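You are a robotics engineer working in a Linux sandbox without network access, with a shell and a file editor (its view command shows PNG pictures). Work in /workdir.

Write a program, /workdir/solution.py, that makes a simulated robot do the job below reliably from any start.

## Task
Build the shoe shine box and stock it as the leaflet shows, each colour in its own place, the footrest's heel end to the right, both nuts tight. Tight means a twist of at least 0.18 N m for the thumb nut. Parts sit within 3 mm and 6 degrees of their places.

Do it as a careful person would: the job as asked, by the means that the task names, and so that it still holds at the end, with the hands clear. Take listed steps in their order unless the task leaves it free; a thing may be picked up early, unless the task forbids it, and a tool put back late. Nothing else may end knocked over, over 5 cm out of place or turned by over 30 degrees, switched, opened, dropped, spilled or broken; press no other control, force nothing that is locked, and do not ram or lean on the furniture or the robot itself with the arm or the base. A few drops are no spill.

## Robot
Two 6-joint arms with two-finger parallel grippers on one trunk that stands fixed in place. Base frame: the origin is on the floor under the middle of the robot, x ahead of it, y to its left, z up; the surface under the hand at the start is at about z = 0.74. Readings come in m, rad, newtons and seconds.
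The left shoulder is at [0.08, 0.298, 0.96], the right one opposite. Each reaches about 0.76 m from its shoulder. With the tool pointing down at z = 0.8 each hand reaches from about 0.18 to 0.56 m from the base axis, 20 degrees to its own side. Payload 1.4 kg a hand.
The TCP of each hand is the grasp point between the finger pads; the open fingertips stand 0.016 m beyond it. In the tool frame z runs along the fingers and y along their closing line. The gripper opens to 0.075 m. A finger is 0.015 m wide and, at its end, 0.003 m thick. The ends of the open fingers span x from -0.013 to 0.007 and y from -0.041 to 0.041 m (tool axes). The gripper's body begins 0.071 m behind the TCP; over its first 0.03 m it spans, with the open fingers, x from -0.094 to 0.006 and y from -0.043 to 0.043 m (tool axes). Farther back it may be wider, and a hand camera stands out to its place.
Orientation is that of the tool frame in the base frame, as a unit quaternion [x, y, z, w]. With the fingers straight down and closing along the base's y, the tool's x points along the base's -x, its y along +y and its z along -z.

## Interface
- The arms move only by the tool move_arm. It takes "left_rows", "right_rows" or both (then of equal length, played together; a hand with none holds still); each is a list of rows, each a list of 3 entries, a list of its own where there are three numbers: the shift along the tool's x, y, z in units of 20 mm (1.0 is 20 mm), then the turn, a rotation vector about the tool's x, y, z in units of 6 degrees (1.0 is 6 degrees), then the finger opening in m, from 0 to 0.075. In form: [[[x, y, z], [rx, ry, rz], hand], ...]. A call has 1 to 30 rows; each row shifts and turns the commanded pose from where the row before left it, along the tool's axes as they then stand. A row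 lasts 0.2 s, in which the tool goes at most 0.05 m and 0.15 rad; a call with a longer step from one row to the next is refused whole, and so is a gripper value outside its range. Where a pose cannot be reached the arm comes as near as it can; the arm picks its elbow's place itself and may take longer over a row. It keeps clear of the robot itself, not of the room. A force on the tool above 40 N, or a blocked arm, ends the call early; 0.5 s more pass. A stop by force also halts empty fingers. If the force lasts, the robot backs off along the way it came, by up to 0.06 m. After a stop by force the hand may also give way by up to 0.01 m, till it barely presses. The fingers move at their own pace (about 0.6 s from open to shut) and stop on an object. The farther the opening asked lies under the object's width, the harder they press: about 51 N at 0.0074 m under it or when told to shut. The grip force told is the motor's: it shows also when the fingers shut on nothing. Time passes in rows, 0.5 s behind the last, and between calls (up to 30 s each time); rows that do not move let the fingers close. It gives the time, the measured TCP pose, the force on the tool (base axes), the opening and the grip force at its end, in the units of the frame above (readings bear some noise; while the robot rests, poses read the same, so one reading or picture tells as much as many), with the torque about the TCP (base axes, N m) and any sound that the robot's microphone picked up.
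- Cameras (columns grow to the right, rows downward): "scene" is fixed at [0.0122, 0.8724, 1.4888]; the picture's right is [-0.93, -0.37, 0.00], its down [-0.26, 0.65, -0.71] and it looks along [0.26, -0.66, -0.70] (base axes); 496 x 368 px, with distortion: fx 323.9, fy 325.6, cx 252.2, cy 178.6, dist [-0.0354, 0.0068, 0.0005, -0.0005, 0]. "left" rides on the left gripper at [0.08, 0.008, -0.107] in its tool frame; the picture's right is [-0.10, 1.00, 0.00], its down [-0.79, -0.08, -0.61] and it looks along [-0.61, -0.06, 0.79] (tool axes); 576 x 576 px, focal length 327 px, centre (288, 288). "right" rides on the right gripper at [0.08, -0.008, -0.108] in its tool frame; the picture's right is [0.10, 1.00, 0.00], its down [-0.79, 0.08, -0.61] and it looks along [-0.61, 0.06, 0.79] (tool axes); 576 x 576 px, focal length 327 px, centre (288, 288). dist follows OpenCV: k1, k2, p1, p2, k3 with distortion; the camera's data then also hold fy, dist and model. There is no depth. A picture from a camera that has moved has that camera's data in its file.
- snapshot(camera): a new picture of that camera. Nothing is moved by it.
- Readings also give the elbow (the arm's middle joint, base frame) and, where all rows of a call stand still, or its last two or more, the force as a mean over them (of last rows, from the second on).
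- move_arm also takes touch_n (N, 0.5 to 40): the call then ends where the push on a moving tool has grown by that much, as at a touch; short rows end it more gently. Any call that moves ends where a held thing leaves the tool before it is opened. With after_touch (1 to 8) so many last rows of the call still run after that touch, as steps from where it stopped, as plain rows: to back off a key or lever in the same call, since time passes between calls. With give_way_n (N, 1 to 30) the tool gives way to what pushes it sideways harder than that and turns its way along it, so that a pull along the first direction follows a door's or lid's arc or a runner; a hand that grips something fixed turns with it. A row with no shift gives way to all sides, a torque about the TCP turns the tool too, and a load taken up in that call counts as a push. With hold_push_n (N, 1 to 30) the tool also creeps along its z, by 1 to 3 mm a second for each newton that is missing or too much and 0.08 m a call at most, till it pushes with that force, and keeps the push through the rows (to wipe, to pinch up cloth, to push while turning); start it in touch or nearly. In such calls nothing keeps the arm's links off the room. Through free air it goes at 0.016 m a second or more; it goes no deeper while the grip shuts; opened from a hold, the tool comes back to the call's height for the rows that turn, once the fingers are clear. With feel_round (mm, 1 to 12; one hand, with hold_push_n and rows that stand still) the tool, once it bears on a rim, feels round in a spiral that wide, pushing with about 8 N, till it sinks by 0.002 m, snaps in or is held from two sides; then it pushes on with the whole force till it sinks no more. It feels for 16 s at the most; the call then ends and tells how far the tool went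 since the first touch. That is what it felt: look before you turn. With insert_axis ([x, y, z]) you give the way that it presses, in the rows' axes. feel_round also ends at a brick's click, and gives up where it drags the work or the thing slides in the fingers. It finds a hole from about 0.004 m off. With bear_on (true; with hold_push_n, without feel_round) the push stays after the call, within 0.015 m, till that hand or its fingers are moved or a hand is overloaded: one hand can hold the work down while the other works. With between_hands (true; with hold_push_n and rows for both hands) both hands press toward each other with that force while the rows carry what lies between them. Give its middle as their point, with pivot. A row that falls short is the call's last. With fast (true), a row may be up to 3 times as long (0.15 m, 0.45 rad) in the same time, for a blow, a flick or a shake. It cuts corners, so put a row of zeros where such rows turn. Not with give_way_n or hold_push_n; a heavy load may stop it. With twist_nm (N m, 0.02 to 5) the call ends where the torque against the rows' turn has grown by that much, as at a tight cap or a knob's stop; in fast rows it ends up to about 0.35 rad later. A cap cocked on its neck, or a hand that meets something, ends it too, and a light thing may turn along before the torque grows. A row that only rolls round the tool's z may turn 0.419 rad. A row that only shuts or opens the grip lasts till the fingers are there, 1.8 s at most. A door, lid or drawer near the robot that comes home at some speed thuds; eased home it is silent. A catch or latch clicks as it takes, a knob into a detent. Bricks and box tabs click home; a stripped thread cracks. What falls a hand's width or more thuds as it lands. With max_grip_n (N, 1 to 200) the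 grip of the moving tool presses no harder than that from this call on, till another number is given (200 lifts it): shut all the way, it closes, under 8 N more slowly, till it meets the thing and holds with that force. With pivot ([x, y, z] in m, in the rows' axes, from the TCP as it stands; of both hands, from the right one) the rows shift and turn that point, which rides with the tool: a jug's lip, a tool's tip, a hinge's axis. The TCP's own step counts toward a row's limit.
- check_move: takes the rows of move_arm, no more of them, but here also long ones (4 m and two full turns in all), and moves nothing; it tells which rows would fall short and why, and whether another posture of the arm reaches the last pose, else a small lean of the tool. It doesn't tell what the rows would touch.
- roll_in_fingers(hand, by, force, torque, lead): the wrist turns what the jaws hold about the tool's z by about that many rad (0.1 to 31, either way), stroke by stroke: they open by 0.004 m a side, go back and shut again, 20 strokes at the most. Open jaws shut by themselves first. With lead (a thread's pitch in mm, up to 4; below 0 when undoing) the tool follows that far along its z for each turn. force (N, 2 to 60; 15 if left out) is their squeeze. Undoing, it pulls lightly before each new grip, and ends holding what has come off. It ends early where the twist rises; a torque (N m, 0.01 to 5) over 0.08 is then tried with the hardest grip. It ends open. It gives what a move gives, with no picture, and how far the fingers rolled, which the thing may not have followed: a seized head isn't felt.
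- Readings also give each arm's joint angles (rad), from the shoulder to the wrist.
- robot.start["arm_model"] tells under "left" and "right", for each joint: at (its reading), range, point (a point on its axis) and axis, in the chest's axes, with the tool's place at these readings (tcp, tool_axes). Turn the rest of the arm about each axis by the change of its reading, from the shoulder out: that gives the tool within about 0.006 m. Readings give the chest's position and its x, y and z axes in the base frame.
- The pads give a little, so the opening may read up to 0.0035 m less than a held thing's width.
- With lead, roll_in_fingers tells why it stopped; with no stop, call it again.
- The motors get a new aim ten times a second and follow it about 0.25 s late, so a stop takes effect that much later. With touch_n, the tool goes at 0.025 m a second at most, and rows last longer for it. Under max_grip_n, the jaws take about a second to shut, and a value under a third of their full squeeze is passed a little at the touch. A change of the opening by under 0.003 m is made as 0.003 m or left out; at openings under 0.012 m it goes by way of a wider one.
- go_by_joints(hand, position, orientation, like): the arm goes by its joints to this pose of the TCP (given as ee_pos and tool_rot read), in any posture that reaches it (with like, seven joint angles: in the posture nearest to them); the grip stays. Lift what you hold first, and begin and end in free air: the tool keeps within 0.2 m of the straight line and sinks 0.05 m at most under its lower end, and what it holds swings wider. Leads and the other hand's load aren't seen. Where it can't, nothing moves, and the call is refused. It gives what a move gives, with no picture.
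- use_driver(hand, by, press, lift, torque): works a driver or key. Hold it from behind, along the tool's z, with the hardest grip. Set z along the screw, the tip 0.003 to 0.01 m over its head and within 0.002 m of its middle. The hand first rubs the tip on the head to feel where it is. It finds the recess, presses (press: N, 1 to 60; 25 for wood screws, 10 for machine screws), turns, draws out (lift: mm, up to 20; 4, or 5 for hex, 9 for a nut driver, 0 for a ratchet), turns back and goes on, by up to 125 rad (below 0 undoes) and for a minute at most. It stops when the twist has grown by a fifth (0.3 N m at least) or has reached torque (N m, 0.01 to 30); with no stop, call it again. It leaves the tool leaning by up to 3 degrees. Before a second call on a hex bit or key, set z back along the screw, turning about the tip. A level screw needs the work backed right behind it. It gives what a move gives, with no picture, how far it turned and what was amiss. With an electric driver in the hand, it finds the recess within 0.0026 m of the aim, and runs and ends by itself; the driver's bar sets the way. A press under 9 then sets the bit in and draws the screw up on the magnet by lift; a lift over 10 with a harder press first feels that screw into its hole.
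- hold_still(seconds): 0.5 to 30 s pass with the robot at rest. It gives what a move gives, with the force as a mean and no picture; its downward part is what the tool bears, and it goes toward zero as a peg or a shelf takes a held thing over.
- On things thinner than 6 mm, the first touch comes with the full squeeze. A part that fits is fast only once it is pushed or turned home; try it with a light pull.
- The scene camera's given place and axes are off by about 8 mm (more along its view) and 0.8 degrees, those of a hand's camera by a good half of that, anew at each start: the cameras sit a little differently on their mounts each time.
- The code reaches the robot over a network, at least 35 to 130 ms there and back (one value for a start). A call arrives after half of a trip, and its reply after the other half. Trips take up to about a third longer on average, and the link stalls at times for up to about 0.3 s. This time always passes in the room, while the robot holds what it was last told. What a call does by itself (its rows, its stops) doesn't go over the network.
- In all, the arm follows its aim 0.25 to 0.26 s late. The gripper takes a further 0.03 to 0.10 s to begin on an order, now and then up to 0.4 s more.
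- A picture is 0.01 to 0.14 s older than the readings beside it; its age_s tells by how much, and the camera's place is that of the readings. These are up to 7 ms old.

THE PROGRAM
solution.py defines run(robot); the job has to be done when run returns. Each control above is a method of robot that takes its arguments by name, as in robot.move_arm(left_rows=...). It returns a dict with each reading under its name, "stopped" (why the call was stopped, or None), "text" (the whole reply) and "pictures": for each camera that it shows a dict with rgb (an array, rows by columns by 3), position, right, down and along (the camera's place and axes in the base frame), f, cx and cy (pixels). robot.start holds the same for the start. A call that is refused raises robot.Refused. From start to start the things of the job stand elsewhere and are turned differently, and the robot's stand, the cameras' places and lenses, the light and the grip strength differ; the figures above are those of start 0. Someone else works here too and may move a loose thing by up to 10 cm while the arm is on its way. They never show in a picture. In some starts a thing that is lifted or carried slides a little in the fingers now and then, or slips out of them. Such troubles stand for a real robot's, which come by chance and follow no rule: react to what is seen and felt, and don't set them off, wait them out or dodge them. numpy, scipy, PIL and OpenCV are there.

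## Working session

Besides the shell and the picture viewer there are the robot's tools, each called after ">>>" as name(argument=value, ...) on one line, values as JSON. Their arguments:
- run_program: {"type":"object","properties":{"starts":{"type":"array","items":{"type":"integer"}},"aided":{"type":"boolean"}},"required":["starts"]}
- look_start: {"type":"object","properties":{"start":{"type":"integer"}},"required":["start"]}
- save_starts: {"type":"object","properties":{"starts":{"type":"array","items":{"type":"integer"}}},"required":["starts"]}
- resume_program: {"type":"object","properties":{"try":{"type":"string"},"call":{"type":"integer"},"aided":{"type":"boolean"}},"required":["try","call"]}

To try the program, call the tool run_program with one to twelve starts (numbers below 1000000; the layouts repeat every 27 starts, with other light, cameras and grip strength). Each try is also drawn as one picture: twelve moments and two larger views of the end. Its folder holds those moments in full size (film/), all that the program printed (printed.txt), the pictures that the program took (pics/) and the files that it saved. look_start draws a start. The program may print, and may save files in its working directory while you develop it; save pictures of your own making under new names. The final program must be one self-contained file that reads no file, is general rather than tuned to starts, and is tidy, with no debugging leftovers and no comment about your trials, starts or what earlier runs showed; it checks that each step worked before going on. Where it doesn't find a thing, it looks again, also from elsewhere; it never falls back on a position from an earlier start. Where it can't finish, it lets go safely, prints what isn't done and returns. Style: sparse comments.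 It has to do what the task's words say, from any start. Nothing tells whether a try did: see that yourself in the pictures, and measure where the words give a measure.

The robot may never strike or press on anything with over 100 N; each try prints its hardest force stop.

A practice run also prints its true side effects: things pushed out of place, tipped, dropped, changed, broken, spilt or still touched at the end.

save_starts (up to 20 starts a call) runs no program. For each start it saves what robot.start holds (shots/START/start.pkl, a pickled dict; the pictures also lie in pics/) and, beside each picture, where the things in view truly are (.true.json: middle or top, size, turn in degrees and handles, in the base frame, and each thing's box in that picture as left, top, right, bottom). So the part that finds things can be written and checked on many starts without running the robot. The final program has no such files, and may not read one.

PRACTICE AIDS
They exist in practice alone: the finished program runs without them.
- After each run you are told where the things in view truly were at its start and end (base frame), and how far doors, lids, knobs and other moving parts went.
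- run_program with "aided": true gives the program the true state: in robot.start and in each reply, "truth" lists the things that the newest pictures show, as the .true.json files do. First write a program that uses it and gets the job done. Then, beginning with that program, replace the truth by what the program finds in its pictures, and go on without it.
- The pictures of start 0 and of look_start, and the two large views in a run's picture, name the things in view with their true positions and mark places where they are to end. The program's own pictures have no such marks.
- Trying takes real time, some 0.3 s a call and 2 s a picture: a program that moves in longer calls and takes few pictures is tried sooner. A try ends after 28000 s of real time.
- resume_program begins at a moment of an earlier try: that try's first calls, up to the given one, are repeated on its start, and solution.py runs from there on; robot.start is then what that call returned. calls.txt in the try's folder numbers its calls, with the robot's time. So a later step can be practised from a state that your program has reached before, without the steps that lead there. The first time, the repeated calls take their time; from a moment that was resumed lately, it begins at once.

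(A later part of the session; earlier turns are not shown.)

View /workdir/tmp/a.png

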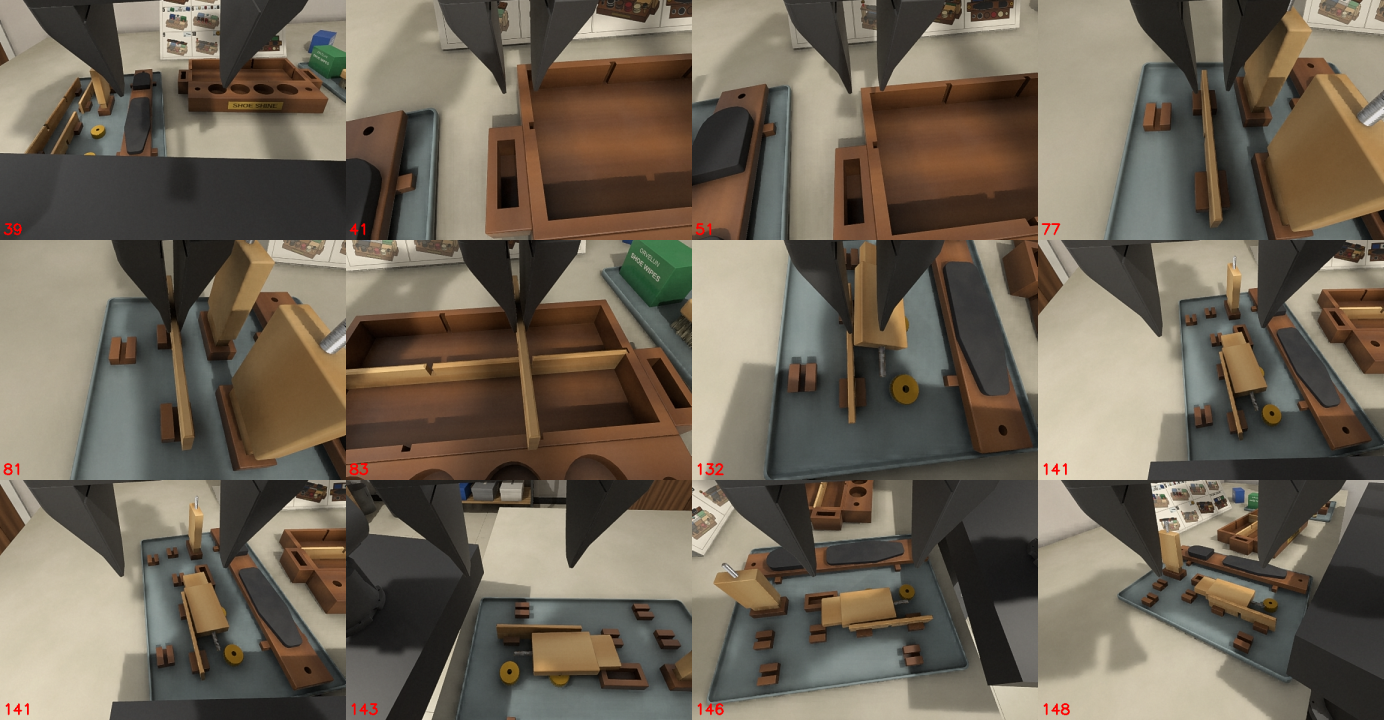

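```bash
cd /workdir; awk -F'[][]' '($2>=80 && $2<=84)||($2>=128 && $2<=132)' runs/031_start94/log.txt | grep -E "glide|said" | cut -c1-420; grep said runs/031_start94/log.txt | head; sed -n '80,84p;128,133p' runs/031_start94/calls.txt | cut -c1-200; cat src/e_motion.py; cat dev/off.py dev/mock.py | head -120
```

```text
[80] glide ["left", "short divider", 0.187, [286.8, 538.3, 213.0, 627.7, -127.4, 73.1], [0.0, -82.1, -52.2, 134.3, 0.0, 0.0], [-0.3, -8.3, 4.6, -5.1, -1.2, -2.8], [-0.4, 2.5, -1.5, 1.0, 0.7, 0.2], [4.8, 13.4, 6.9, 7.2, 7.3, 7.0], [-0.4, 1.2, -2.3, 1.0, 0.2, 0.0]]
[82] glide ["left", "short divider", 0.43, [-745.0, 1171.0, -1029.8, 1246.1, 45.2, -780.0], [-1031.6, 763.2, -1250.6, 624.5, 171.4, -848.7], [1.2, -4.6, -7.8, 7.3, 0.2, 4.4], [-0.4, 1.5, -1.0, 0.4, 0.7, 0.2], [4.8, 13.8, 6.6, 6.9, 7.3, 7.0], [-0.4, -1.8, -2.7, 0.1, -0.5, -0.1]]
[84] glide ["left", "short divider", 0.726, [-759.8, 1190.9, -1007.5, 1188.7, 46.9, -771.1], [-11.4, 22.7, 28.3, -61.7, -0.7, 10.1], [2.9, 3.1, 6.1, -4.9, -4.4, 2.3], [-0.3, 1.0, -1.9, 1.3, 0.7, 0.7], [4.7, 13.6, 7.1, 7.4, 7.3, 6.7], [-0.3, -4.3, -4.7, 0.6, -1.1, 0.3]]
[129] glide ["left", null, 0.263, [-410.0, 526.8, -296.6, 853.3, -533.8, 840.9], [344.1, -664.9, 700.8, -313.6, -596.1, 1605.8], [0.8, -4.9, -0.1, 2.5, -3.0, 1.8], [-0.3, 2.1, -1.8, 1.3, 0.7, 0.7], [4.7, 14.1, 7.8, 8.0, 7.3, 6.7], [-0.3, 0.6, -2.9, 0.2, -0.6, 0.7]]
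[131] glide ["left", null, 0.402, [315.9, 386.3, 549.5, 835.9, -107.9, 110.0], [727.3, 107.9, 1047.8, -286.2, 447.7, -711.9], [1.0, 16.7, 3.0, -49.7, 25.9, 18.8], [-0.2, 1.5, -1.8, 1.6, 0.4, 0.9], [4.8, 14.4, 7.8, 7.8, 7.5, 6.8], [-0.2, 0.5, -2.3, 3.4, -0.2, 0.7]]
80 181.6 s move_arm
81 181.8 s snapshot
82 187.6 s move_arm
83 187.7 s snapshot
84 190.0 s move_arm
128 278.1 s snapshot
129 282.8 s move_arm
130 282.9 s snapshot
131 289.2 s move_arm
132 289.3 s snapshot
133 291.9 s move_arm


# ---------------------------------------------------------------- moving an arm

OPEN, MOTOR = 0.075, 0.07
STIFFNESS = np.array([80, 80, 80, 20, 10, 10])


def tool_down(x, y, z, yaw=0.0, pitch=0.0):
    return frame((x, y, z), turn(EZ * yaw * DEG) @ turn(-EY * pitch * DEG) @ DOWN)


def between(corners, step=0.03):
    """Joint angles along straight lines through the corners."""
    path = [corners[0][None]]
    for a, b in zip(corners[:-1], corners[1:]):
        n = int(np.abs(b - a).max() / step) + 1
        path.append(a + np.outer(np.arange(1, n + 1) / n, b - a))
    return np.vstack(path)


def paced(path, pace):
    """The path cut into rows that start and end gently."""
    T = chain(path)[0]
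    steps = np.maximum(np.linalg.norm(np.diff(T[:, :3, 3], axis=0), axis=1),
                       np.linalg.norm(np.diff(T[:, :3, :3], axis=0), axis=(1, 2)) / 4.5)
    way = np.r_[0, np.cumsum(steps + 1e-9)]
    for n in itertools.count(1):
        k = np.arange(n)
        speeds = np.minimum(1, np.minimum(0.4 * (k + 1), 0.3 * (n - k)))
        if speeds.sum() * pace >= way[-1]:
            at = np.r_[0, np.cumsum(speeds)] / speeds.sum() * way[-1]
            return np.column_stack([np.interp(at, way, joint) for joint in path.T])


def droop(angles):
    """How far the joints trail under one newton of weight at the TCP."""
    T, points, axes = chain(angles)
    return cross(axes, T[..., None, :3, 3] - points)[..., 2] / STIFFNESS


class Arm(Linkage):
    """Follows paths of true joint angles, aiming ahead of each joint by what friction and load take."""

    def __init__(self, name, world):
        super().__init__(name, world.robot.start)
        self.world, self.aim, self.opening, self.white = world, self.q, OPEN, None
        self.drag, self.bias, self.load = MM * np.array([5.3, 13.5, 8, 6, 6.7, 6.6]), np.zeros(6), 0.0
        self.hand, self.held = Thing('hand', make_hand(75)), None
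        self.hand.parent, self.hand.local = self, np.eye(4)

    def limits(self, margin=0.0):
        """The range of the true joint angles; the robot keeps to its limits by its readings."""
        error = self.errors[self.OFFSET]
        return LIMIT + (np.maximum(error, -0.03) + margin, np.minimum(error, 0.03) - margin)

    def solve(self, T):
        return solve_chain(inv(self.stand) @ T, self.limits())

    def tool_at(self, angles):
        return self.stand @ chain(angles)[0]

    def trim(self, angles):
        return self.bias + (self.load + (self.held.weight if self.held else 0)) * droop(angles)

    def bodies(self, angles=None, radius_mm=42):
        T, points, axes = chain(self.angles if angles is None else angles)
        points[5] += MOTOR * axes[4]
        T, points, across = self.stand @ T, apply(self.stand, points), self.stand[:3, :3] @ axes[1]
        found = [(make_hand(round(self.gap / MM)), T), (make_stalk(), T)]
        for a, b in zip(points[1:], points[2:]):
            z = unit(b - a)
            found.append((make_link(round(norm(b - a) / MM), radius_mm), frame(a, np.c_[cross(across, z), across, z])))
        return found

    def anchor(self):
        """Make the commanded pose the one that is read, which also ends any push."""
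        aim = np.clip(self.q, LIMIT[0] + 0.01, LIMIT[1] - 0.01)
        T = self.foot @ chain(aim)[0]
        with suppress(self.world.robot.Refused):
            self.world.call('go_by_joints', hand=self.name, position=T[:3, 3].tolist(),
                            orientation=Rotation.from_matrix(T[:3, :3]).as_quat().tolist())
            self.aim = aim

    def send(self, aims, opening=None, **options):
        """Play one row for each aim, changing the opening on the way; tells why the arm was stopped, if it was."""
        aims = np.clip(aims, LIMIT[0] + 0.004, LIMIT[1] - 0.004)
        poses = chain(np.vstack([self.aim, aims]))[0]
        steps = [inv(a) @ b for a, b in zip(poses[:-1], poses[1:])]
        rows = []
        for D in steps:
            shift, w = D[:3, 3], turn_of(D[:3, :3])
            n = int(max(norm(shift) / 0.049, norm(w) / 0.148)) + 1
            rows += [[(turn(-w * k / n) @ shift / n / 0.02).tolist(), (w / n / (6 * DEG)).tolist(), self.opening] for k in range(n)]
        if opening is not None:
            self.opening = float(np.clip(opening, 0, OPEN))
            for row in rows[len(rows) // 3:]:
                row[2] = self.opening
        for i in range(0, len(rows), 30):
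            reply = self.world.call('move_arm', **{self.name + '_rows': rows[i:i + 30]}, **options)
            astray = 'out of reach' in reply['text'] or (i + 30 >= len(rows) and np.abs(aims[-1] - self.q).max() > 0.3)
            if reply['stopped'] or astray:
                self.aim = self.q
                self.anchor()
                return reply['stopped'] or 'it fell short'
        self.aim = aims[-1]

    def glide(self, path, pace=0.034, learn=True, **options):
        """Follow the path at the pace, or with none, in one row for each of its points."""
        path = np.vstack([self.angles, path])
        path = paced(between(path), pace) if pace else path
        runs, run, last = [], np.zeros(6), path[0]
        for angles in path[1:]:
            step = (angles - last) * (np.abs(angles - last) > 0.4 * MM)
            run, last = step + run * (step * run >= 0), last + step
            runs.append(run)
        ways, far = np.sign(runs), np.abs(run) > 0.012
        reads = path[1:] - self.bent(path[1:], np.where(ways, ways, self.slack))
        aims = reads + ways * self.drag * np.interp(np.abs(runs), (0, 0.006, 0.06), (0.55, 0.95, 1.15))
        aims = np.vstack([aims, aims[-1], aims[-1], reads[-1]])
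        stopped = self.send(aims + self.trim(aims), **options)
        if not stopped:
            self.slack = np.where(far, ways[-1], self.slack)
            miss, give = learn * far * np.clip(reads[-1] - self.q, -0.008, 0.008), far * droop(self.q)
            log('glide', learn and json.dumps([self.name, self.held and self.held.kind, round(self.load, 3), *[np.round(x * 1e3, 1).tolist() for x in (self.q, run, reads[-1] - self.q, self.bias, self.drag, self.trim(self.q))]]))
            self.load = np.clip(self.load + 0.45 * miss @ give / (give @ give + 0.004 ** 2), -2, 2)
            self.bias += 0.12 * miss
            self.drag += 0.06 * miss * ways[-1]
        return stopped

    def line(self, *poses):
        """Joint angles along straight lines of the tool from where it is through these poses."""
        way = [self.pose]
        for T in poses:
            start, d = way[-1], offset(T, way[-1])
            n = int(max(norm(d[:3]) / 0.005, norm(d[3:]) / 0.03)) + 1
            way += [nudged(start, d * k / n) for k in range(1, n + 1)]
        return np.clip(self.solve(np.array(way[1:]))[0], *self.limits())

    def grip(self, opening, **options):
        self.send([self.aim], opening, **options)
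import sys,pickle,glob,time,os
sys.path.insert(0,'/workdir')
for _f in sorted(glob.glob('/workdir/src/[a-y]_*.py')): exec(compile(open(_f).read(),_f,'exec'))
np.set_printoptions(precision=2,suppress=True,linewidth=200)
from mont import mont
def load(f): return pickle.load(open(f,'rb'))
def paint(view,bodies,scale=1,box=None,others=(),gamma=1):
    im=view.rgb[:,:,::-1]
    if gamma!=1: im=(255*(im/255.)**gamma).astype(np.uint8)
    im=cv2.resize(im,None,fx=scale,fy=scale,interpolation=cv2.INTER_CUBIC)
    for sh,T in bodies:
        o=Outline(view,sh,T,list(others)+[(s,P,.25*MM) for s,P in bodies if P is not T])
        if o.count:
            for p in o.uv: cv2.circle(im,tuple(((p+.5)*scale*16-8).astype(int).tolist()),8 if scale<2 else 12,(0,255,0),-1,cv2.LINE_AA,4)
    if box: x0,y0,x1,y1=box;im=im[::-1,::-1][int(y0*scale):int(y1*scale),int(x0*scale):int(x1*scale)][::-1,::-1]
    return np.ascontiguousarray(im[::-1,::-1])
VERBOSE=True
def log(*a):
    if VERBOSE: print(*[(f'{x:.1f}' if isinstance(x,float) else (np.round(x,1) if isinstance(x,np.ndarray) else x)) for x in a])
class Fake:
    def __init__(s,start): s.start=start;s.next=None
    def snapshot(s,camera): return s.next
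class _U(pickle.Unpickler):
    def persistent_load(s,k): return None if k=='robot' else globals()[k]
def _fat(s,d): s.__dict__.update(d);s.light=cv2.GaussianBlur(LINEAR[s.rgb],(0,0),.7)
View.__setstate__=_fat
Shape.bores=[]
def restore(path): return _U(open(path,'rb')).load()[1]
def last(n,name): return sorted(glob.glob(f'/workdir/runs/*_start{n}/{name}'))[-1]
import json
def pic(run,call):
    d=sorted(glob.glob('/workdir/runs/'+run+'*'))[0];fs=sorted((f for f in glob.glob(d+'/pics/*.png') if 'scene' not in f),key=lambda f:int(f.split('/')[-1].split('_')[0]))
    calls=[int(l.split()[0]) for l in open(d+'/calls.txt') if 'snapshot' in l]
    f=fs[len(fs)-len(calls)+calls.index(call)]
    j=json.load(open(f[:-4]+'.json')); j['rgb']=cv2.imread(f)[:,:,::-1].copy(); j['name']=f.split('_')[-1][:-4]
    return j
def view_at(job,run,call):
    """Rebuilds the View of a snapshot call, setting the arm's joints from the camera's pose."""
    j=pic(run,call); arm=job.left if j['name']=='left' else job.right
    arm.q=solve_chain(inv(arm.foot)@camera_of(j)@inv(arm.mount))[0]
    job.robot=Fake(None); job.robot.next={'pictures':{arm.name:j}}
    return job.picture(arm)
def snaps(run):
    d=sorted(glob.glob('/workdir/runs/'+run+'*'))[0]
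    return [int(l.split()[0]) for l in open(d+'/calls.txt') if 'snapshot' in l]
import traceback
def excuse():
    e=sys.exc_info()[1]
    return str(e) if isinstance(e,Trouble) else traceback.format_exc()
def at(run,call):
    """The job as it stood at a snapshot, with that view."""
    d=sorted(glob.glob('/workdir/runs/'+run+'*'))[0]; job=restore(d+'/box.pk'); f=open(d+'/states.pk','rb')
    while True:
        c,name,arms,things,P=pickle.load(f)
        if c>=call: break
    job.belief.P=P; all_=job.arms+job.things
    for a,r in zip(job.arms,arms): a.q,a.slack,a.errors,a.gap,a.opening=r; a.held=None; a.aim=a.q
    for t,(n,col,loc,par,seat) in zip(job.things,things):
        t.name,t.colour,t.local,t.parent,t.seat=n,col,loc,None if par is None else all_[par],seat
        if par is not None and par<2: all_[par].held=t
        if isinstance(t,Part): g=Part(t.kind); t.holds=[t.local]; t.unsure=False; t.usual,t.spare,t.shape,t.weight=g.usual,g.spare,g.shape,g.weight
    arm=job.left if name=='left' else job.right
    return job,View(arm,pic(run,c),[(s,T,-6*MM) for s,T in job.other(arm).bodies()])
def layouts():
    L={}
    for f in sorted(glob.glob('/workdir/runs/*/box.pk')):
        r=f.split('/')[-2]; L[int(r.split('start')[1])%27]=r
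    return dict(sorted(L.items()))
def zoom(job,v,things,point,w=125,h=80,scale=3,gamma=.7):
    H,W=v.rgb.shape[:2]; cu=v.project(np.array([point]))[0]
    x=int(np.clip(W-cu[0],w,W-w));y=int(np.clip(H-cu[1],h,H-h))
    return paint(v,[(p.shape,p.pose) for p in things],scale,(x-w,y-h,x+w,y+h),[(t.shape,t.pose,.25*MM) for t in job.known(*things)],gamma=gamma)
exec(open('/workdir/dev/off.py').read())
CALLS=[0]
def save(*a): pass
class Bot:
    class Refused(Exception): pass
class Mock(Job):
    """Kinematics only: no contacts, and every fit succeeds."""
    n=0; clock=0; want=0.026; turns=0
    def call(s,control,**k):
        s.n+=1; s.clock+=.7
        for a in s.arms:
            if k.get('hand')==a.name: a.cmd=a.q
            rows=k.get(a.name+'_rows')
            if rows:
                assert len(rows)<=30; s.clock+=.2*len(rows)
                T=chain(a.cmd)[0]
                for sh,w,g in rows:
                    assert norm(sh)<=2.5 and norm(w)*6*DEG<=.15
                    T=T@frame(np.array(sh)*.02,turn(np.array(w)*6*DEG)); a.cmd=aim=solve_chain(T)[0]
                    aim=aim-(a.held.weight*droop(aim) if a.held else 0); a.passed(np.clip(a.q,aim-a.drag*.9,aim+a.drag*.9))
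                a.gap=g or s.want; a.twist=.4
        stop=None
        if 'twist_nm' in k:
            s.turns+=1; stop='torque' if s.turns%3==0 else None
        return {'stopped':stop,'text':''}
    def grasp(s,arm,part,grasp,width,skew=(0,0)): s.want=width; Job.grasp(s,arm,part,grasp,width,skew)
    def hand_over(s,part,leg): s.want=leg.taker.width; Job.hand_over(s,part,leg)
    def picture(s,arm,*a): s.n+=1; return View(arm,dict(rgb=np.zeros((576,576,3),np.uint8),f=327,cx=288,cy=288),[])
    def track(s,*a,**k): return True
    def refit(s,v,part,starts,S,*a):
        if len(starts)<4 and part.parent is s.box: s.put(part,starts[0],S,part.parent)
    def nut_height(s,arm,nut): Job.nut_height(s,arm,nut); return .001
def fresh(job,cls=Mock):
    for p in job.parts+[job.box]:
        f=Part(p.kind); p.usual,p.spare,p.squeeze,p.shape=f.usual,f.spare,f.squeeze,f.shape; p.tight=False; p.holds=[]; p.unsure=False; p.weight=f.weight; p.last=getattr(p,'last',None)
    for a in job.arms: a.load,a.drag,a.bias=0,MM*np.array([5.3,13.5,8,6,6.7,6.6]),np.zeros(6)
    job.berth=job.box.pose; job.left.cmd=job.left.aim; job.right.cmd=job.right.aim; job.__class__=cls; job.robot=Bot
    return job
def only(*keys):
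    global log
    def log(*a):
        if a[0] in keys: print(*[(f'{x:.1f}' if isinstance(x,float) else (np.round(x,1) if isinstance(x,np.ndarray) else x)) for x in a])
if __name__=='__main__' and sys.argv[0].endswith('mock.py'):
    only('TROUBLE','stroke',*os.environ.get('K','').split())
    for run in sys.argv[1:]:
        job=fresh(restore(glob.glob(f'/workdir/runs/{run}*/box.pk')[0])); print(run); t=time.time()
        for step in job.open_steps(): job.install(*step)
        print(job.n,'calls',round(job.clock),'s',round(time.time()-t),'cpu')
```

```bash
cd /workdir; export OMP_NUM_THREADS=1 OPENBLAS_NUM_THREADS=1; cat dev/head.py | head -70; cat src/i_job.py
```

```text
import pickle, time, os, sys, json
np.set_printoptions(precision=1, suppress=True, linewidth=200)
LOG = open('log.txt', 'w'); T0 = time.time(); CALLS = [0, 0.0]
def log(*a):
    print(f'[{CALLS[0]}]', *[(f'{x:.1f}' if isinstance(x, float) else (np.round(x, 1) if isinstance(x, np.ndarray) else x)) for x in a], file=LOG, flush=True)
class Spy:
    def __init__(s, robot): s.r = robot; s.start = robot.start; s.Refused = robot.Refused; s.truth = robot.start.get('truth'); s.last = None
    def __getattr__(s, name):
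        f = getattr(s.r, name)
        def g(**k):
            CALLS[0] += 1
            out = f(**k)
            if out.get('truth'): s.truth = out['truth']
            if name != 'snapshot':
                s.last = out
                extra = [l for l in out['text'].split('\n') if l and not re.match(r'(clock|left_|right_|chest|truth|\w+ joints allow)', l)]
                if extra: log('  said', name, ' | '.join(extra)[:330])
            return out
        return g
class Pk(pickle.Pickler):
    def persistent_id(s, o):
        if isinstance(o, Spy): return 'robot'
        if isinstance(o, type) and globals().get(o.__name__) is o and o.__module__ == Spy.__module__: return o.__name__
def save(name, obj):
    with open(name + '.pk', 'wb') as f: Pk(f).dump((CALLS[0], obj))
    log('saved', name, f'{time.time() - T0:.0f}s cpu {time.process_time():.0f}s')
def restore(path, robot):
    u = pickle.Unpickler(open(path, 'rb'))
    class U(pickle.Unpickler):
        def persistent_load(s, k): return robot if k == 'robot' else globals()[k]
    CALLS[0], obj = U(open(path, 'rb')).load()
    return obj
def _lean(s):
    return {k: v for k, v in s.__dict__.items() if k not in ('light', 'edge_distance', 'cells', 'open_air')}
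def _fat(s, d):
    s.__dict__.update(d); s.light = cv2.GaussianBlur(LINEAR[s.rgb], (0, 0), 0.7)
View.__getstate__, View.__setstate__ = _lean, _fat
import re, traceback
def excuse():
    e = sys.exc_info()[1]
    return str(e) if isinstance(e, Trouble) else traceback.format_exc()
STATES = open('states.pk', 'wb')
_picture = World.picture
def _pictured(s, arm, *a, **k):
    v = _picture(s, arm, *a, **k)
    all_ = s.arms + s.things
    pickle.dump((CALLS[0], arm.name, [(x.q, x.slack, x.errors.copy(), x.gap, x.opening) for x in s.arms],
                 [(t.name, t.colour, t.local, None if t.parent is None else all_.index(t.parent), getattr(t, 'seat', None)) for t in s.things], s.belief.P), STATES); STATES.flush()
    return v
World.picture = _pictured
import threading
def watchdog(seconds):
    t = threading.Timer(seconds, lambda: (log('WATCHDOG'), os._exit(1))); t.daemon = True; t.start()


# ---------------------------------------------------------------- the job

# The leaflet's steps as (part, x, y, z, yaw, height of the rim that it passes), in the box's frame; in mm and degrees.
STEPS = ([('long divider', 0, 30, 10.3, 0, 40)] + [('short divider', x, 30, 10.3, 90, 40) for x in (44.5, -44.5)]
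         + [(f'{colour} brush', x, -0.25, 9, 0, 40) for colour, x in (('black', -89.05), ('brown', 0), ('natural', 89.05))]
         + [(name, x, 60.25, 9, 0, 40) for name, x in (('blue carton', -89.05), ('flask', 0), ('green carton', 89.05))]
         + [(f'{colour} jar', x, -63.1, 22, 0, 40) for colour, x in (('black', -75.1), ('brown', -25), ('oxblood', 25), ('neutral', 75.1))]
         + [('black dauber', -119.15, -63.1, 12, 0, 40), ('natural dauber', 119.15, -63.1, 12, 0, 40)]
         + [('upright', x, 0, 11, 0, 40) for x in (153.2, -153.2)] + [('footrest', 0, 0, 122, 0, 148.8)]
         + [('nut', x, 0, 141, 0, 148.8) for x in (-153.3, 153.3)])
STOCKED = 15
BOARD, PITCH, NUT_GAP, BEAR = 0.134, 0.001, 0.038, 0.007


def landings(part, depth):
    """How a part may come to rest over its seat: in it, or if it is a divider, with either end left on the rim."""
    lean = depth / 2 / part.shape.hi[0]
    return np.array([np.eye(4)] + [frame(depth / 2 * EZ, turn(EY * lean * k)) for k in (1, -1) if part.kind in DIVIDERS])


class Job(Handler):
    def error(self, part, goal):
        """Where the part is, as a nudge from its goal; both are in the box's frame."""
        pose = inv(self.box.pose) @ part.pose
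        d = offset(pose, goal)
        if part.folds == ROUND:
            d[3:] = cross(EZ, pose[:3, 2]) if pose[2, 2] > 0 else EX
        return d

    def sits(self, part, seat, play=0.002):
        across, tilt = (play, 4) if part.kind in LOOSE else (0.005, 5)
        up = 0.01 if part.kind == 'nut' else 0.0026 if part.kind in DIVIDERS else 0.005
        errors = [np.abs(self.error(part, goal)) for goal in seat @ part.twins[:2]]
        return any(norm(d[:2]) < across and d[2] < up and d[3:].max() < tilt * DEG for d in errors)

    def wriggle(self, arm, tool, inset):
        """Bear on the rim, now more and now less, and sweep from side to side, working outward from inset before the pose."""
        press, out = arm.rates(tool[:3, 3]) @ droop(arm.angles), unit((tool[:3, 3] - arm.stand[:3, 3]) * (1, 1, 0))
        press /= -press[2]
        start = shifted(nudged(tool, BEAR * press), -inset * out)
        d = offset(raised(tool, -BEAR), start)
        n = 8 * int(2 + norm(d[:3]) / 0.0014)
        poses = [shifted(nudged(start, d * k / n + 0.0025 * math.sin(0.625 * math.pi * k) * press),
                         0.006 * math.sin(0.25 * math.pi * k) * cross(EZ, out)) for k in range(n + 1)]
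        self.go(arm, np.clip(arm.solve(np.array(poses))[0], *arm.limits()), None, learn=False)

    def mates(self, part, goal):
        """The fitted parts on which this one is to sit; they have some play."""
        kinds = {'footrest': ['upright'], 'nut': ['footrest', 'upright']}.get(part.kind, [])
        mates = [p for kind in kinds for p in self.parts if p.kind == kind and p.seat is not None and p.seat[0, 3] * goal[0, 3] >= 0]
        for mate in mates:
            self.put(mate, self.box.pose @ mate.seat, spread(0.2, 0.3, 0.55, 0.6) if mate.kind == 'upright' else spread(1.3, 0.3, 0.2, 0.5), self.box)
        return mates

    def alight(self, part, goal, height, tolerance, beyond):
        """Inch the wrist till the part is in line, then lower it past the height by the shoulder alone."""
        arm, scale = part.holder, np.array([1, 1, 0 if part.folds == ROUND else 0.7 * part.shape.hi[:2].max()])
        lift, low, before = 0.005, 0.0015, np.zeros(3)
        for left in range(10, -1, -1):
            d, J = self.error(part, goal), np.kron(np.eye(2), self.box.pose[:3, :3].T) @ arm.rates(part.pose[:3, 3])
            above, fall = d[2] - height, J[:, 1] / J[2, 1]
            miss, A = (d - fall * above)[[0, 1, 5]] * scale, (J - np.outer(fall, J[2]))[[0, 1, 5], 3:] * scale[:, None]
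            step = -np.linalg.solve(A.T @ A + 1e-4 * np.eye(3), A.T @ miss)
            step *= np.abs(step) * np.linalg.norm(A, axis=0) > tolerance * (1.5 - 0.07 * left)
            log('  inch', miss * 1e3, above * 1e3, step * 1e3)
            stuck = norm(before) > 0.0015 and norm(miss - before) < 0.3 * norm(before)
            low, before = min(above + 0.002, 0.006) if stuck else low, np.zeros(3)
            if left and (norm(miss) > (0.005 if left == 10 else 0.009) or not low < above < low + 0.0085):
                lift = np.clip(lift + 0.5 * (low + 0.0035 - above), 0.003, 0.014)
                self.slide(arm, self.box.pose @ raised(goal, height + lift) @ inv(part.local), learn=False)
            elif left and step.any():
                before = miss
                self.go(arm, [arm.angles + np.r_[0, 0, 0, np.clip(step, -0.015, 0.015)]], 0.02, learn=False)
            else:
                break
        for gain in (1, 2):
            self.go(arm, [arm.angles - np.eye(6)[1] * gain * max(above + beyond, 0) / J[2, 1]], 0.004, learn=False)
            above = self.error(part, goal)[2] - height
            log('  sunk', above * 1e3)
            if above < (-0.003 if height and part.kind in LOOSE else 0.003):
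                break

    def put_in(self, part, seat, depth):
        """Lower the held part by depth into its seat in the box, and let go."""
        arm, loose, goal = part.holder, part.kind in LOOSE, seat

        def error():
            return self.error(part, goal)

        def on_rim():
            return depth - 0.004 < error()[2] < depth + 0.005

        def tool(height):
            return self.box.pose @ raised(goal, height) @ inv(part.local)

        def hover():
            return self.lifted(arm, arm.solve(tool(depth + 0.005))[0], 0.024)

        self.travel(arm, hover())
        for attempt in range(5):
            mates = self.mates(part, seat)
            if self.observe(arm, mates) is False:
                self.seek_box()
                raise Trouble('the box had moved')
            if arm.solve(np.array([tool(0), tool(depth)]))[1].min() < 0.01:
                raise Trouble(f'the {part.name} cannot be put in as it is held')
            self.slide(arm, tool(depth + 0.005))
            self.observe(arm, mates, across=attempt or part.kind in DIVIDERS)
            if part.kind == 'nut':
                goal = frame(apply(mates[-1].local, STUD) - depth * EZ, seat[:3, :3])
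            log('low', error() * 1e3, *[apply(m.local, STUD) * 1e3 for m in mates if m.kind == 'upright'])
            self.alight(part, goal, depth, 0.0012 if loose else 0.00035, BEAR)
            log('tried', error() * 1e3, arm.force)
            for inset in () if loose else (0, 0.004):
                if on_rim() or (not inset and part.kind in DIVIDERS + ('footrest',)):
                    self.wriggle(arm, tool(depth), inset)
                    log('wriggled', error() * 1e3, arm.force)
            if loose and error()[2] < depth - 0.003:
                self.slide(arm, tool(0.005), pace=0.008, learn=False)
                self.observe(arm)
                if error()[2] < 0.01:
                    self.alight(part, goal, 0, 0.0007, 0.003)
            for sink in (0.004, 0.025):
                if 0.002 + 0.1 * sink < error()[2] < depth - 0.003 and norm(error()[:2]) < 0.01:
                    self.slide(arm, tool(-sink), pace=0.008, learn=False)
                    log('down', error() * 1e3, arm.force)
            arm.anchor()
            self.loosen(self.box, spread(0.4, 0, 0, 0.15))
            self.loosen_in_hand(part, 1 if part.kind in DIVIDERS else 0.4)
            self.observe(arm, mates, strained=True)
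            log('seen', error() * 1e3)
            if error()[2] < (0.004 if loose else max(0.004, 0.4 * depth)) and norm(error()[:2]) < 0.004:
                return self.release(part, self.box, self.box.pose @ goal @ landings(part, depth))
            if part.kind == 'nut' and abs(error()[2] - depth) < 0.004:
                self.touch(part, mates[-1], STUD)
                log('touched', error() * 1e3)
            self.slide(arm, raised(arm.pose, max(0.008, depth + 0.005 - error()[2])), arm.tool_at(hover()), pace=0.012, learn=False)
        raise Trouble(f'the {part.name} does not go in')

    def take(self, part, end, stops, direct):
        """Plan the next leg, with smaller margins if need be, and have the part in hand for it; None if it had to be pushed first."""
        for self.daring in (False, True):
            push = self.plan_push(part)
            leg = push or self.plan(part, end, stops, direct)
            self.daring = False
            if push:
                log('PUSH', part.name, push[0].name, push[1][0, :3, 3] * 1e3, push[0].solve(push[1][0])[0] / DEG, offset(push[2][-1], push[2][0]) * 1e3)
                return self.push(part, *push)
            if leg.arm:
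                log('PLAN', part.name, leg.merit, leg.arm.name, leg.grasp[:3, 3] * 1e3, leg.width * 1e3, math.acos(-leg.grasp[2, 2]) / DEG, leg.skew, leg.spot is not None and leg.spot[:3, 3] * 1e3, leg.taker is not None)
                if not part.holder:
                    self.pick(part, leg)
                return leg
            log('PLAN none')
        if not part.holder:
            self.lose(part)
        raise Trouble(f'the {part.name} cannot be reached')

    def set_aside(self, part):
        """Bring the part one leg nearer to a roomy spot; tells whether it is there."""
        if part.local is None:
            self.seek(part)
        spots = self.roomy_spots(part)
        leg = self.take(part, spots[0], spots, False)
        if not leg:
            return False
        if leg.taker:
            return self.hand_over(part, leg)
        self.put_down(part, leg.spot @ leg.twin)
        return part.local is not None

    def advance(self, part, seat, depth, direct):
        """Bring the part one leg nearer to its seat; tells whether it is there."""
        if part.local is None:
            self.seek(part)
        if not part.holder:
            if self.sits(part, seat):
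                self.put(part, part.pose, part.doubt(0.7, 0.7, 0.7, 0.7), self.box)
                part.seat = seat
                return True
            if norm(offset(self.box.pose, self.berth) * (1, 1, 0, 0, 0, 0.2)) > 0.03:
                return self.persist('moving the box', lambda _: self.move_box())
            if blocker := self.blocker(part, self.box.pose @ seat):
                return self.persist(f'setting the {blocker.name} aside', lambda _: self.set_aside(blocker))
        x, stops = seat[0, 3], []
        if part.kind == 'upright' and x > 0 and part.parent is not self.box:
            stops = [flat(-x, 0, seat[2, 3])]
        if part.kind == 'nut' and part.pose[2, 3] < TABLE + 0.1:
            stops = [flat(u, 0, BOARD + 0.0078) for u in (0, -0.05)]
        leg = self.take(part, self.box.pose @ seat, [self.box.pose @ stop for stop in stops], direct or not part.holder)
        if not leg:
            return False
        if leg.taker:
            self.hand_over(part, leg)
        elif leg.spot is None:
            self.put_in(part, seat @ leg.twin, depth)
            log('RESULT', part.name, part.local is not None and self.error(part, seat @ leg.twin) * 1e3)
        elif part.kind == 'upright' and leg.spot[2, 3] > TRAY + 0.003:
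            self.put_in(part, stops[0] @ leg.twin, depth)
        else:
            self.put_down(part, leg.spot @ leg.twin)

    def persist(self, what, action, most=16):
        """Repeat an action till it tells that it is done, getting over troubles on the way."""
        troubles = 0
        for _ in range(most):
            try:
                if action(troubles):
                    return
            except (Trouble, ValueError, self.robot.Refused):
                log('TROUBLE', what, excuse())
                troubles += 1
                self.regain()
        raise Lost(f'{what} failed again and again')

    def open_steps(self, count=len(STEPS)):
        steps = [(name, flat(x * MM, y * MM, z * MM, yaw * DEG), (rim - z) * MM) for name, x, y, z, yaw, rim in STEPS[:count]]
        return [step for step in steps if not any(np.array_equal(p.seat, step[1]) and (p.kind != 'nut' or p.tight) for p in self.parts)]

    def install(self, name, seat, depth):
        end = apply(self.box.pose, seat[:3, 3])
        part = min((p for p in self.parts if p.name == name and p.seat is None), key=lambda p: 9 if p.local is None else norm(p.pose[:3, 3] - end))
        self.persist(f'fitting the {name}', lambda troubles: self.advance(part, seat, depth, troubles % 3 < 2) and (name != 'nut' or self.tighten(part)))
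        save(f's{CALLS[0]}', self)

    def stroke(self, nut):
        """The arm that turns the nut farthest in one go, and the poses of its tool on the way."""
        best, middle = (0, None, None), np.r_[nut.pose[:2, 3], TABLE + BOARD + 0.012]
        bodies = self.solids(nut)
        for arm, tilt in itertools.product(self.arms, range(0, 22, 3)):
            tools = np.array([tool_down(*middle, -yaw, tilt) for yaw in range(0, 720, 10)]) @ frame(-PAD * EZ)
            angles, room = arm.solve(tools)
            fine = (np.minimum(room, arm.solve(raised(tools, 0.009))[1]) > 0.025) & (np.diff(angles[:, 5], prepend=-9) > 0)
            fine &= self.clearance(arm, angles, bodies, 0.026) > 0.0005
            free = self.clearance(arm, angles, bodies, NUT_GAP) > 0.001
            for k in np.flatnonzero(fine[:36] & free[:36]):
                n = np.cumprod(fine[k:k + 19]).sum()
                best = max(best, (n + 3 * free[k + n - 1] + room[k:k + n].min() - 0.3 * tilt, arm, tools[k:k + n]), key=lambda b: b[0])
        if best[0] < 5:
            raise Trouble('the nut cannot be reached')
        return best[1:]

    def nut_height(self, arm, nut):
        """Look at the nut on its stud; tells how far it is above the footrest."""
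        view, mates = self.picture(arm), self.mates(nut, nut.seat)
        if self.track(view, self.box, 0.45, spread(2, 0, 0, 1)) is False:
            self.seek_box()
            raise Trouble('the box had moved')
        self.track(view, mates[0])
        hole = mates[0].pose @ flat(nut.seat[0, 3], 0, 0.012)
        self.put(nut, raised(hole, 0.003), spread(0.7, 4, 0.6, 0), self.box)
        if self.track(view, nut, 0.45) is False:
            self.lose(nut)
            raise Trouble('the nut is not on its stud')
        log('nut at', offset(nut.pose, hole) * 1e3)
        return nut.pose[2, 3] - hole[2, 3]

    def snug(self, arm, nut):
        """Turn on in small steps with a firm grip; tells whether the nut got tight."""
        arm.grip(0, max_grip_n=200)
        axis, start, lead, twists = frame(nut.pose[:3, 3]), arm.pose, arm.q + arm.trim(arm.q) - arm.angles, [0]
        for k in range(1, 14):
            angles, room = arm.solve(axis @ flat(0, 0, 0, -0.045 * k) @ inv(axis) @ start)
            if room < 0.01 or arm.send([angles + lead] * 3):
                break
            twists.append(arm.twist)
            log('snug', offset(arm.pose, start) * 1e3, (arm.aim - arm.q) * 1e3, arm.twist * 1e3, arm.force)
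            if twists[-1] > 0.37 and sum(twists[-2:]) > 0.68:
                return True
        return False

    def tighten(self, nut):
        arm, tools = self.stroke(nut)
        log('stroke', arm.name, len(tools), math.acos(-tools[0][2, 2]) / DEG)
        self.park(self.other(arm))
        before = nut.pose[:3, 3]
        self.travel(arm, self.lifted(arm, arm.solve(tools[0])[0], 0.035), NUT_GAP)
        height = self.nut_height(arm, nut)
        tools = frame((nut.pose[:3, 3] - before) * (1, 1, 0)) @ tools
        self.slide(arm, raised(tools[0], 0.018), tools[0], pace=0.012)
        for k in range(500 // len(tools)):
            arm.grip(0, max_grip_n=20)
            if abs(arm.gap - 0.026) > 0.004:
                raise Trouble('the nut was missed')
            stopped = arm.glide(arm.line(*raised(tools[1:], -0.003)), 0.044, learn=False, twist_nm=0.15)
            reached = min(range(len(tools)), key=lambda i: abs(offset(arm.pose, tools[i])[5]))
            height -= PITCH * reached / 36
            log('turned', k, reached, height * 1e3, arm.gap * 1e3, offset(arm.pose, tools[reached]) * 1e3, arm.twist * 1e3)
            if stopped and height > 0.003 and self.nut_height(arm, nut) > 0.004:
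                # It binds above the footrest: ease it back rather than force the thread.
                arm.glide(arm.line(*tools[reached::-1]), 0.03, learn=False)
            elif stopped and self.snug(arm, nut):
                arm.anchor()
                arm.grip(NUT_GAP)
                self.rise(arm, 0.035)
                log('TIGHT')
                nut.tight = self.nut_height(arm, nut) < 0.004
                return nut.tight
            elif stopped:
                arm.anchor()
            arm.grip(NUT_GAP)
            reached = min(range(len(tools)), key=lambda i: abs(offset(arm.pose, tools[i])[5]))
            self.slide(arm, *raised(tools[reached:0:-1], 0.009), tools[0], pace=0.044)
        raise Trouble('the nut does not get tight')

    def inspect(self):
        """Look the stock over, and mark what no longer sits in its place."""
        views, seated = [], [p for p in self.parts if p.seat is not None and p.kind in STOCK]
        for arm in self.arms:
            self.overlook(arm, patch(self.box.pose, *sorted((0.03 * arm.side, -0.14 * arm.side)), -0.08, 0.08, 0.04), views, 2, 0.22)
        if not self.track(views[-1], self.box, 0.45):
            return self.seek_box()
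        self.revisit(views, [self.box])
        for part in seated:
            near = self.best_views(part, part.pose, views, 4)
            stay, moved = (Match(near, part.shape, part.pose, part.doubt(k, 0.4 * k, 0.5 * k, k), self.screens(part)) for k in (0.8, 2.5))
            if moved.count > 60 and moved.quality > max(0.55, stay.quality + 0.25):
                self.put(part, moved.pose, part.doubt(0.7, 0.7, 0.7, 0.7), self.box)
            log('INSPECT', part.name, f'{stay.quality:.2f} {moved.quality:.2f} n {stay.count:.0f}', min((self.error(part, part.seat @ t) for t in part.twins), key=norm) * 1e3)
            if max(stay.quality, moved.quality - 0.2) < 0.35 and stay.count > 30:
                self.lose(part)
            elif not self.sits(part, part.seat, 0.0027):
                part.seat = None
        return True

    def complete(self, count):
        """Do what is open of the first steps; tells whether a look afterwards finds them all done."""
        while steps := self.open_steps(count):
            self.install(*steps[0])
        return self.inspect() and not self.open_steps(count)

    def work(self):
        self.persist('looking round', lambda _: self.survey())
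        self.persist('moving the box', lambda _: self.move_box())
        save('box', self)
        self.persist('stocking the box', lambda _: self.complete(STOCKED), 5)
        self.persist('fitting the footrest', lambda _: self.complete(len(STEPS)), 5)

    def let_go(self, arm):
        """Lower what the hand holds till it touches something, and open the fingers."""
        path, gap = arm.line(raised(arm.pose, TABLE - arm.pose[2, 3])), arm.gap
        free = np.cumprod(self.clearance(arm, path, self.obstacles(arm)) > 0).sum()
        arm.glide(path[:free + 1], 0.012)
        arm.grip(gap + PICK_GAP)
        self.lose(arm.held)
        arm.glide(arm.line(arm.tool_at(self.lifted(arm, arm.angles, 0.06))), 0.015)

    def wind_up(self):
        """Put down what is still held, and take both hands clear."""
        for part in [arm.held for arm in self.arms if arm.held]:
            with suppress(Lost):
                self.persist('putting down', lambda _: not part.holder or self.set_aside(part), 4)
        for arm in self.arms:
            if arm.held:
                self.let_go(arm)
            with suppress(Lost):
                self.persist('drawing back', lambda _: self.park(arm) or True, 4)
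```

```bash
cd /workdir; awk -F'[][]' '($2>=128 && $2<=260)' runs/031_start94/log.txt | grep -E "glide|said|at grasp|PLAN" | sed -E 's/\], \[[^]]*\], \[[^]]*\], \[[^]]*\]\]$/]/' | cut -c1-260 | head -40
```

```text
[129] glide ["left", null, 0.263, [-410.0, 526.8, -296.6, 853.3, -533.8, 840.9], [344.1, -664.9, 700.8, -313.6, -596.1, 1605.8], [0.8, -4.9, -0.1, 2.5, -3.0, 1.8]
[130] PLAN short divider 1.7 left [16.9  0.  22.8] 5.0 14.0 (5, 0) [540. 160. 740.] False
[131] glide ["left", null, 0.402, [315.9, 386.3, 549.5, 835.9, -107.9, 110.0], [727.3, 107.9, 1047.8, -286.2, 447.7, -711.9], [1.0, 16.7, 3.0, -49.7, 25.9, 18.8]
[133] glide ["left", null, -0.324, [350.9, 517.9, 571.7, 713.6, -118.9, 182.0], [34.6, 148.9, 29.5, -191.9, -14.1, 65.3], [0.1, 17.9, 7.3, -69.9, -4.6, -5.3]
[133] at grasp short divider [ -9.   -2.4  11.4 -13.2  43.1  -6.4]
[136] glide ["left", null, -0.846, [350.9, 406.2, 528.3, 877.9, -116.9, 180.0], [0.0, -114.4, -42.1, 156.6, 0.0, 0.0], [0.0, -4.3, -0.1, 3.8, 0.1, 2.2]
[138] glide ["left", null, -0.571, [352.5, 309.4, 454.8, 1051.1, -117.1, 179.9], [0.0, -99.6, -74.1, 173.7, 0.0, 0.0], [-1.3, -2.5, -0.7, 1.7, 0.5, 0.4]
[140] glide ["left", null, -0.427, [506.5, -427.7, 648.9, 1071.3, -107.4, 374.1], [154.8, -736.6, 190.2, 17.2, 8.4, 190.2], [0.1, 3.4, -4.6, -8.6, -0.2, -3.3]
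[142] glide ["left", null, -0.171, [153.7, -383.6, 620.0, 1278.2, 186.9, -1737.9], [-349.8, 31.8, -28.4, 200.9, 290.0, -2111.2], [2.1, -11.2, 1.0, -2.7, -2.5, 0.1]
[145] glide ["left", null, 0.082, [125.7, -160.6, 483.8, 1157.2, -26.1, 1518.0], [-29.7, 212.3, -136.2, -117.6, -208.8, 3252.1], [-2.3, -11.7, 0.2, 2.8, 1.5, -3.1]
[147] glide ["left", null, 0.291, [1063.0, -90.3, 410.3, 1287.4, -429.8, 1850.1], [933.9, 60.7, -74.2, 130.7, -397.7, 328.2], [-1.7, -9.6, -0.4, 4.4, 3.9, -3.8]
[148] PLAN short divider 1.9 left [-16.9   0.   29.8] 5.0 14.0 (0, 0) [540. 160. 740.] False
[149] glide ["left", null, 0.397, [333.1, 412.5, 524.1, 820.4, -107.7, 164.0], [-725.2, 502.0, 113.3, -466.1, 319.4, -1684.9], [4.1, -2.3, 1.1, 2.6, 1.2, 0.4]
[151] glide ["left", null, 0.544, [336.5, 503.9, 564.2, 712.1, -94.2, 158.9], [6.9, 104.4, 45.0, -150.3, 4.2, -3.8], [4.2, 13.0, 5.3, -41.0, -9.1, 1.4]
[151] at grasp short divider [-4.8 -1.1  7.3  0.5 25.6 -5.4]
[154] glide ["left", null, -0.085, [339.3, 393.9, 520.4, 874.3, -93.6, 159.0], [0.0, -107.8, -42.9, 150.7, 0.0, 0.0], [-0.7, 1.2, 0.2, -1.7, -0.5, 0.1]
[156] glide ["left", null, -0.197, [339.4, 298.1, 441.0, 1050.8, -94.2, 156.9], [0.0, -96.6, -77.3, 173.9, 0.0, 0.0], [-0.0, -0.6, 1.8, -1.3, 0.8, 0.4]
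[158] glide ["left", null, -0.266, [504.3, -427.9, 651.4, 1063.1, -109.5, 363.1], [168.0, -725.8, 203.4, 15.5, -13.3, 211.7], [3.1, 3.1, -8.1, -2.0, 0.8, 6.2]
[160] glide ["left", null, 0.044, [154.6, -385.9, 625.2, 1270.8, 186.8, -1735.0], [-347.3, 32.8, -30.5, 207.5, 292.8, -2100.8], [1.9, -8.6, -3.8, 4.0, 0.0, -3.3]
[163] glide ["left", null, 0.396, [121.9, -161.9, 480.2, 1158.9, -20.8, 1511.0], [-30.6, 214.7, -141.4, -111.4, -208.5, 3248.3], [1.7, -10.6, 3.5, 0.3, -3.7, 2.9]
[165] glide ["left", null, 0.371, [1061.1, -91.1, 406.6, 1295.5, -425.7, 1851.9], [937.0, 62.5, -70.0, 127.9, -403.1, 336.4], [-1.2, -8.4, 4.0, -4.8, -0.8, -4.5]
[166] PLAN short divider 1.9 left [-16.9   0.   29.8] 5.0 14.0 (0, 0) [540. 160. 740.] False
[167] glide ["left", null, 0.494, [343.7, 406.7, 525.3, 826.4, -108.0, 168.9], [-722.0, 499.0, 122.7, -478.0, 315.8, -1690.0], [-5.1, -0.2, 5.6, -7.2, 2.1, -7.5]
[169] glide ["left", null, 0.136, [342.4, 492.6, 573.3, 700.5, -100.5, 168.1], [-2.9, 107.2, 47.1, -160.3, 1.1, -3.6], [-1.7, 21.3, 0.2, -33.1, -6.3, -2.8]
[169] at grasp short divider [-4.1  0.1  7.6  0.6 13.8 -2.8]
[172] glide ["left", null, -0.447, [344.3, 383.5, 533.9, 855.2, -99.6, 169.1], [0.0, -107.5, -44.3, 151.8, 0.0, 0.0], [-1.6, 0.6, -6.7, 6.8, 0.4, 0.2]
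[174] glide ["left", null, -0.064, [346.1, 287.5, 451.3, 1030.7, -99.8, 169.0], [0.0, -97.0, -78.2, 175.2, 0.0, 0.0], [-1.9, -2.1, 4.5, 0.7, 2.2, 0.2]
[176] glide ["left", null, -0.051, [505.9, -424.1, 642.0, 1067.8, -111.8, 367.0], [162.1, -715.1, 193.7, 35.0, -9.1, 200.4], [0.9, -0.4, 2.1, -7.2, 2.7, 2.1]
[178] glide ["left", null, -0.002, [153.8, -386.2, 626.3, 1272.4, 185.0, -1737.9], [-350.1, 29.5, -19.5, 203.4, 293.6, -2103.8], [1.6, -7.8, -4.0, 2.9, 0.5, 0.4]
[181] glide ["left", null, 0.341, [124.0, -164.0, 482.8, 1154.6, -22.7, 1513.1], [-30.0, 215.3, -142.0, -112.4, -208.0, 3251.9], [-0.8, -7.9, 1.8, 5.0, -3.1, 1.5]
[183] glide ["left", null, 0.335, [1060.8, -94.1, 409.9, 1291.8, -425.9, 1850.1], [935.6, 64.9, -72.6, 131.7, -401.3, 333.6], [-0.5, -5.2, 0.8, -1.3, -0.7, -3.5]
[184] PLAN short divider 1.9 left [-16.9   0.   29.8] 5.0 14.0 (0, 0) [560. 180. 740.] False
[185] glide ["left", null, 0.475, [339.1, 400.9, 537.2, 820.2, -107.8, 164.0], [-722.0, 502.2, 118.0, -472.8, 316.0, -1686.8], [-0.6, 5.9, -7.5, 0.7, 1.8, -1.2]
[187] glide ["left", null, 0.439, [339.9, 490.0, 570.8, 701.6, -93.8, 161.0], [-0.6, 111.6, 36.6, -155.2, 5.1, -4.3], [-1.4, 22.5, 4.0, -35.5, -8.6, -1.2]
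[187] at grasp short divider [-3.1  0.7  8.3  3.9 12.6 -2.2]
[190] glide ["left", null, -0.187, [339.8, 382.2, 522.8, 856.5, -93.0, 161.0], [0.0, -106.7, -45.2, 152.0, 0.0, 0.0], [0.6, -1.6, 1.9, 3.2, 0.5, 0.3]
[193] glide ["left", null, -0.028, [504.2, -433.0, 653.0, 1057.9, -109.6, 372.1], [166.4, -810.0, 122.3, 209.2, -14.8, 208.3], [2.3, 8.7, -9.0, 2.7, 0.5, -2.3]
[195] glide ["left", null, 0.057, [158.7, -387.6, 622.5, 1272.2, 184.9, -1733.0], [-348.5, 38.6, -31.1, 212.0, 291.3, -2108.8], [-3.3, -6.4, -0.6, 2.2, 0.6, -4.5]
[198] glide ["left", null, 0.241, [122.5, -167.9, 483.7, 1155.4, -22.5, 1507.9], [-34.5, 217.1, -138.0, -112.6, -206.9, 3246.6], [1.1, -3.7, 1.1, 4.0, -2.5, 6.3]
[200] glide ["left", null, 0.199, [1065.3, -98.0, 412.0, 1291.8, -427.6, 1854.0], [937.7, 68.4, -73.4, 131.5, -401.9, 338.5], [-5.0, -1.4, -1.5, -1.0, 0.4, -7.4]
```

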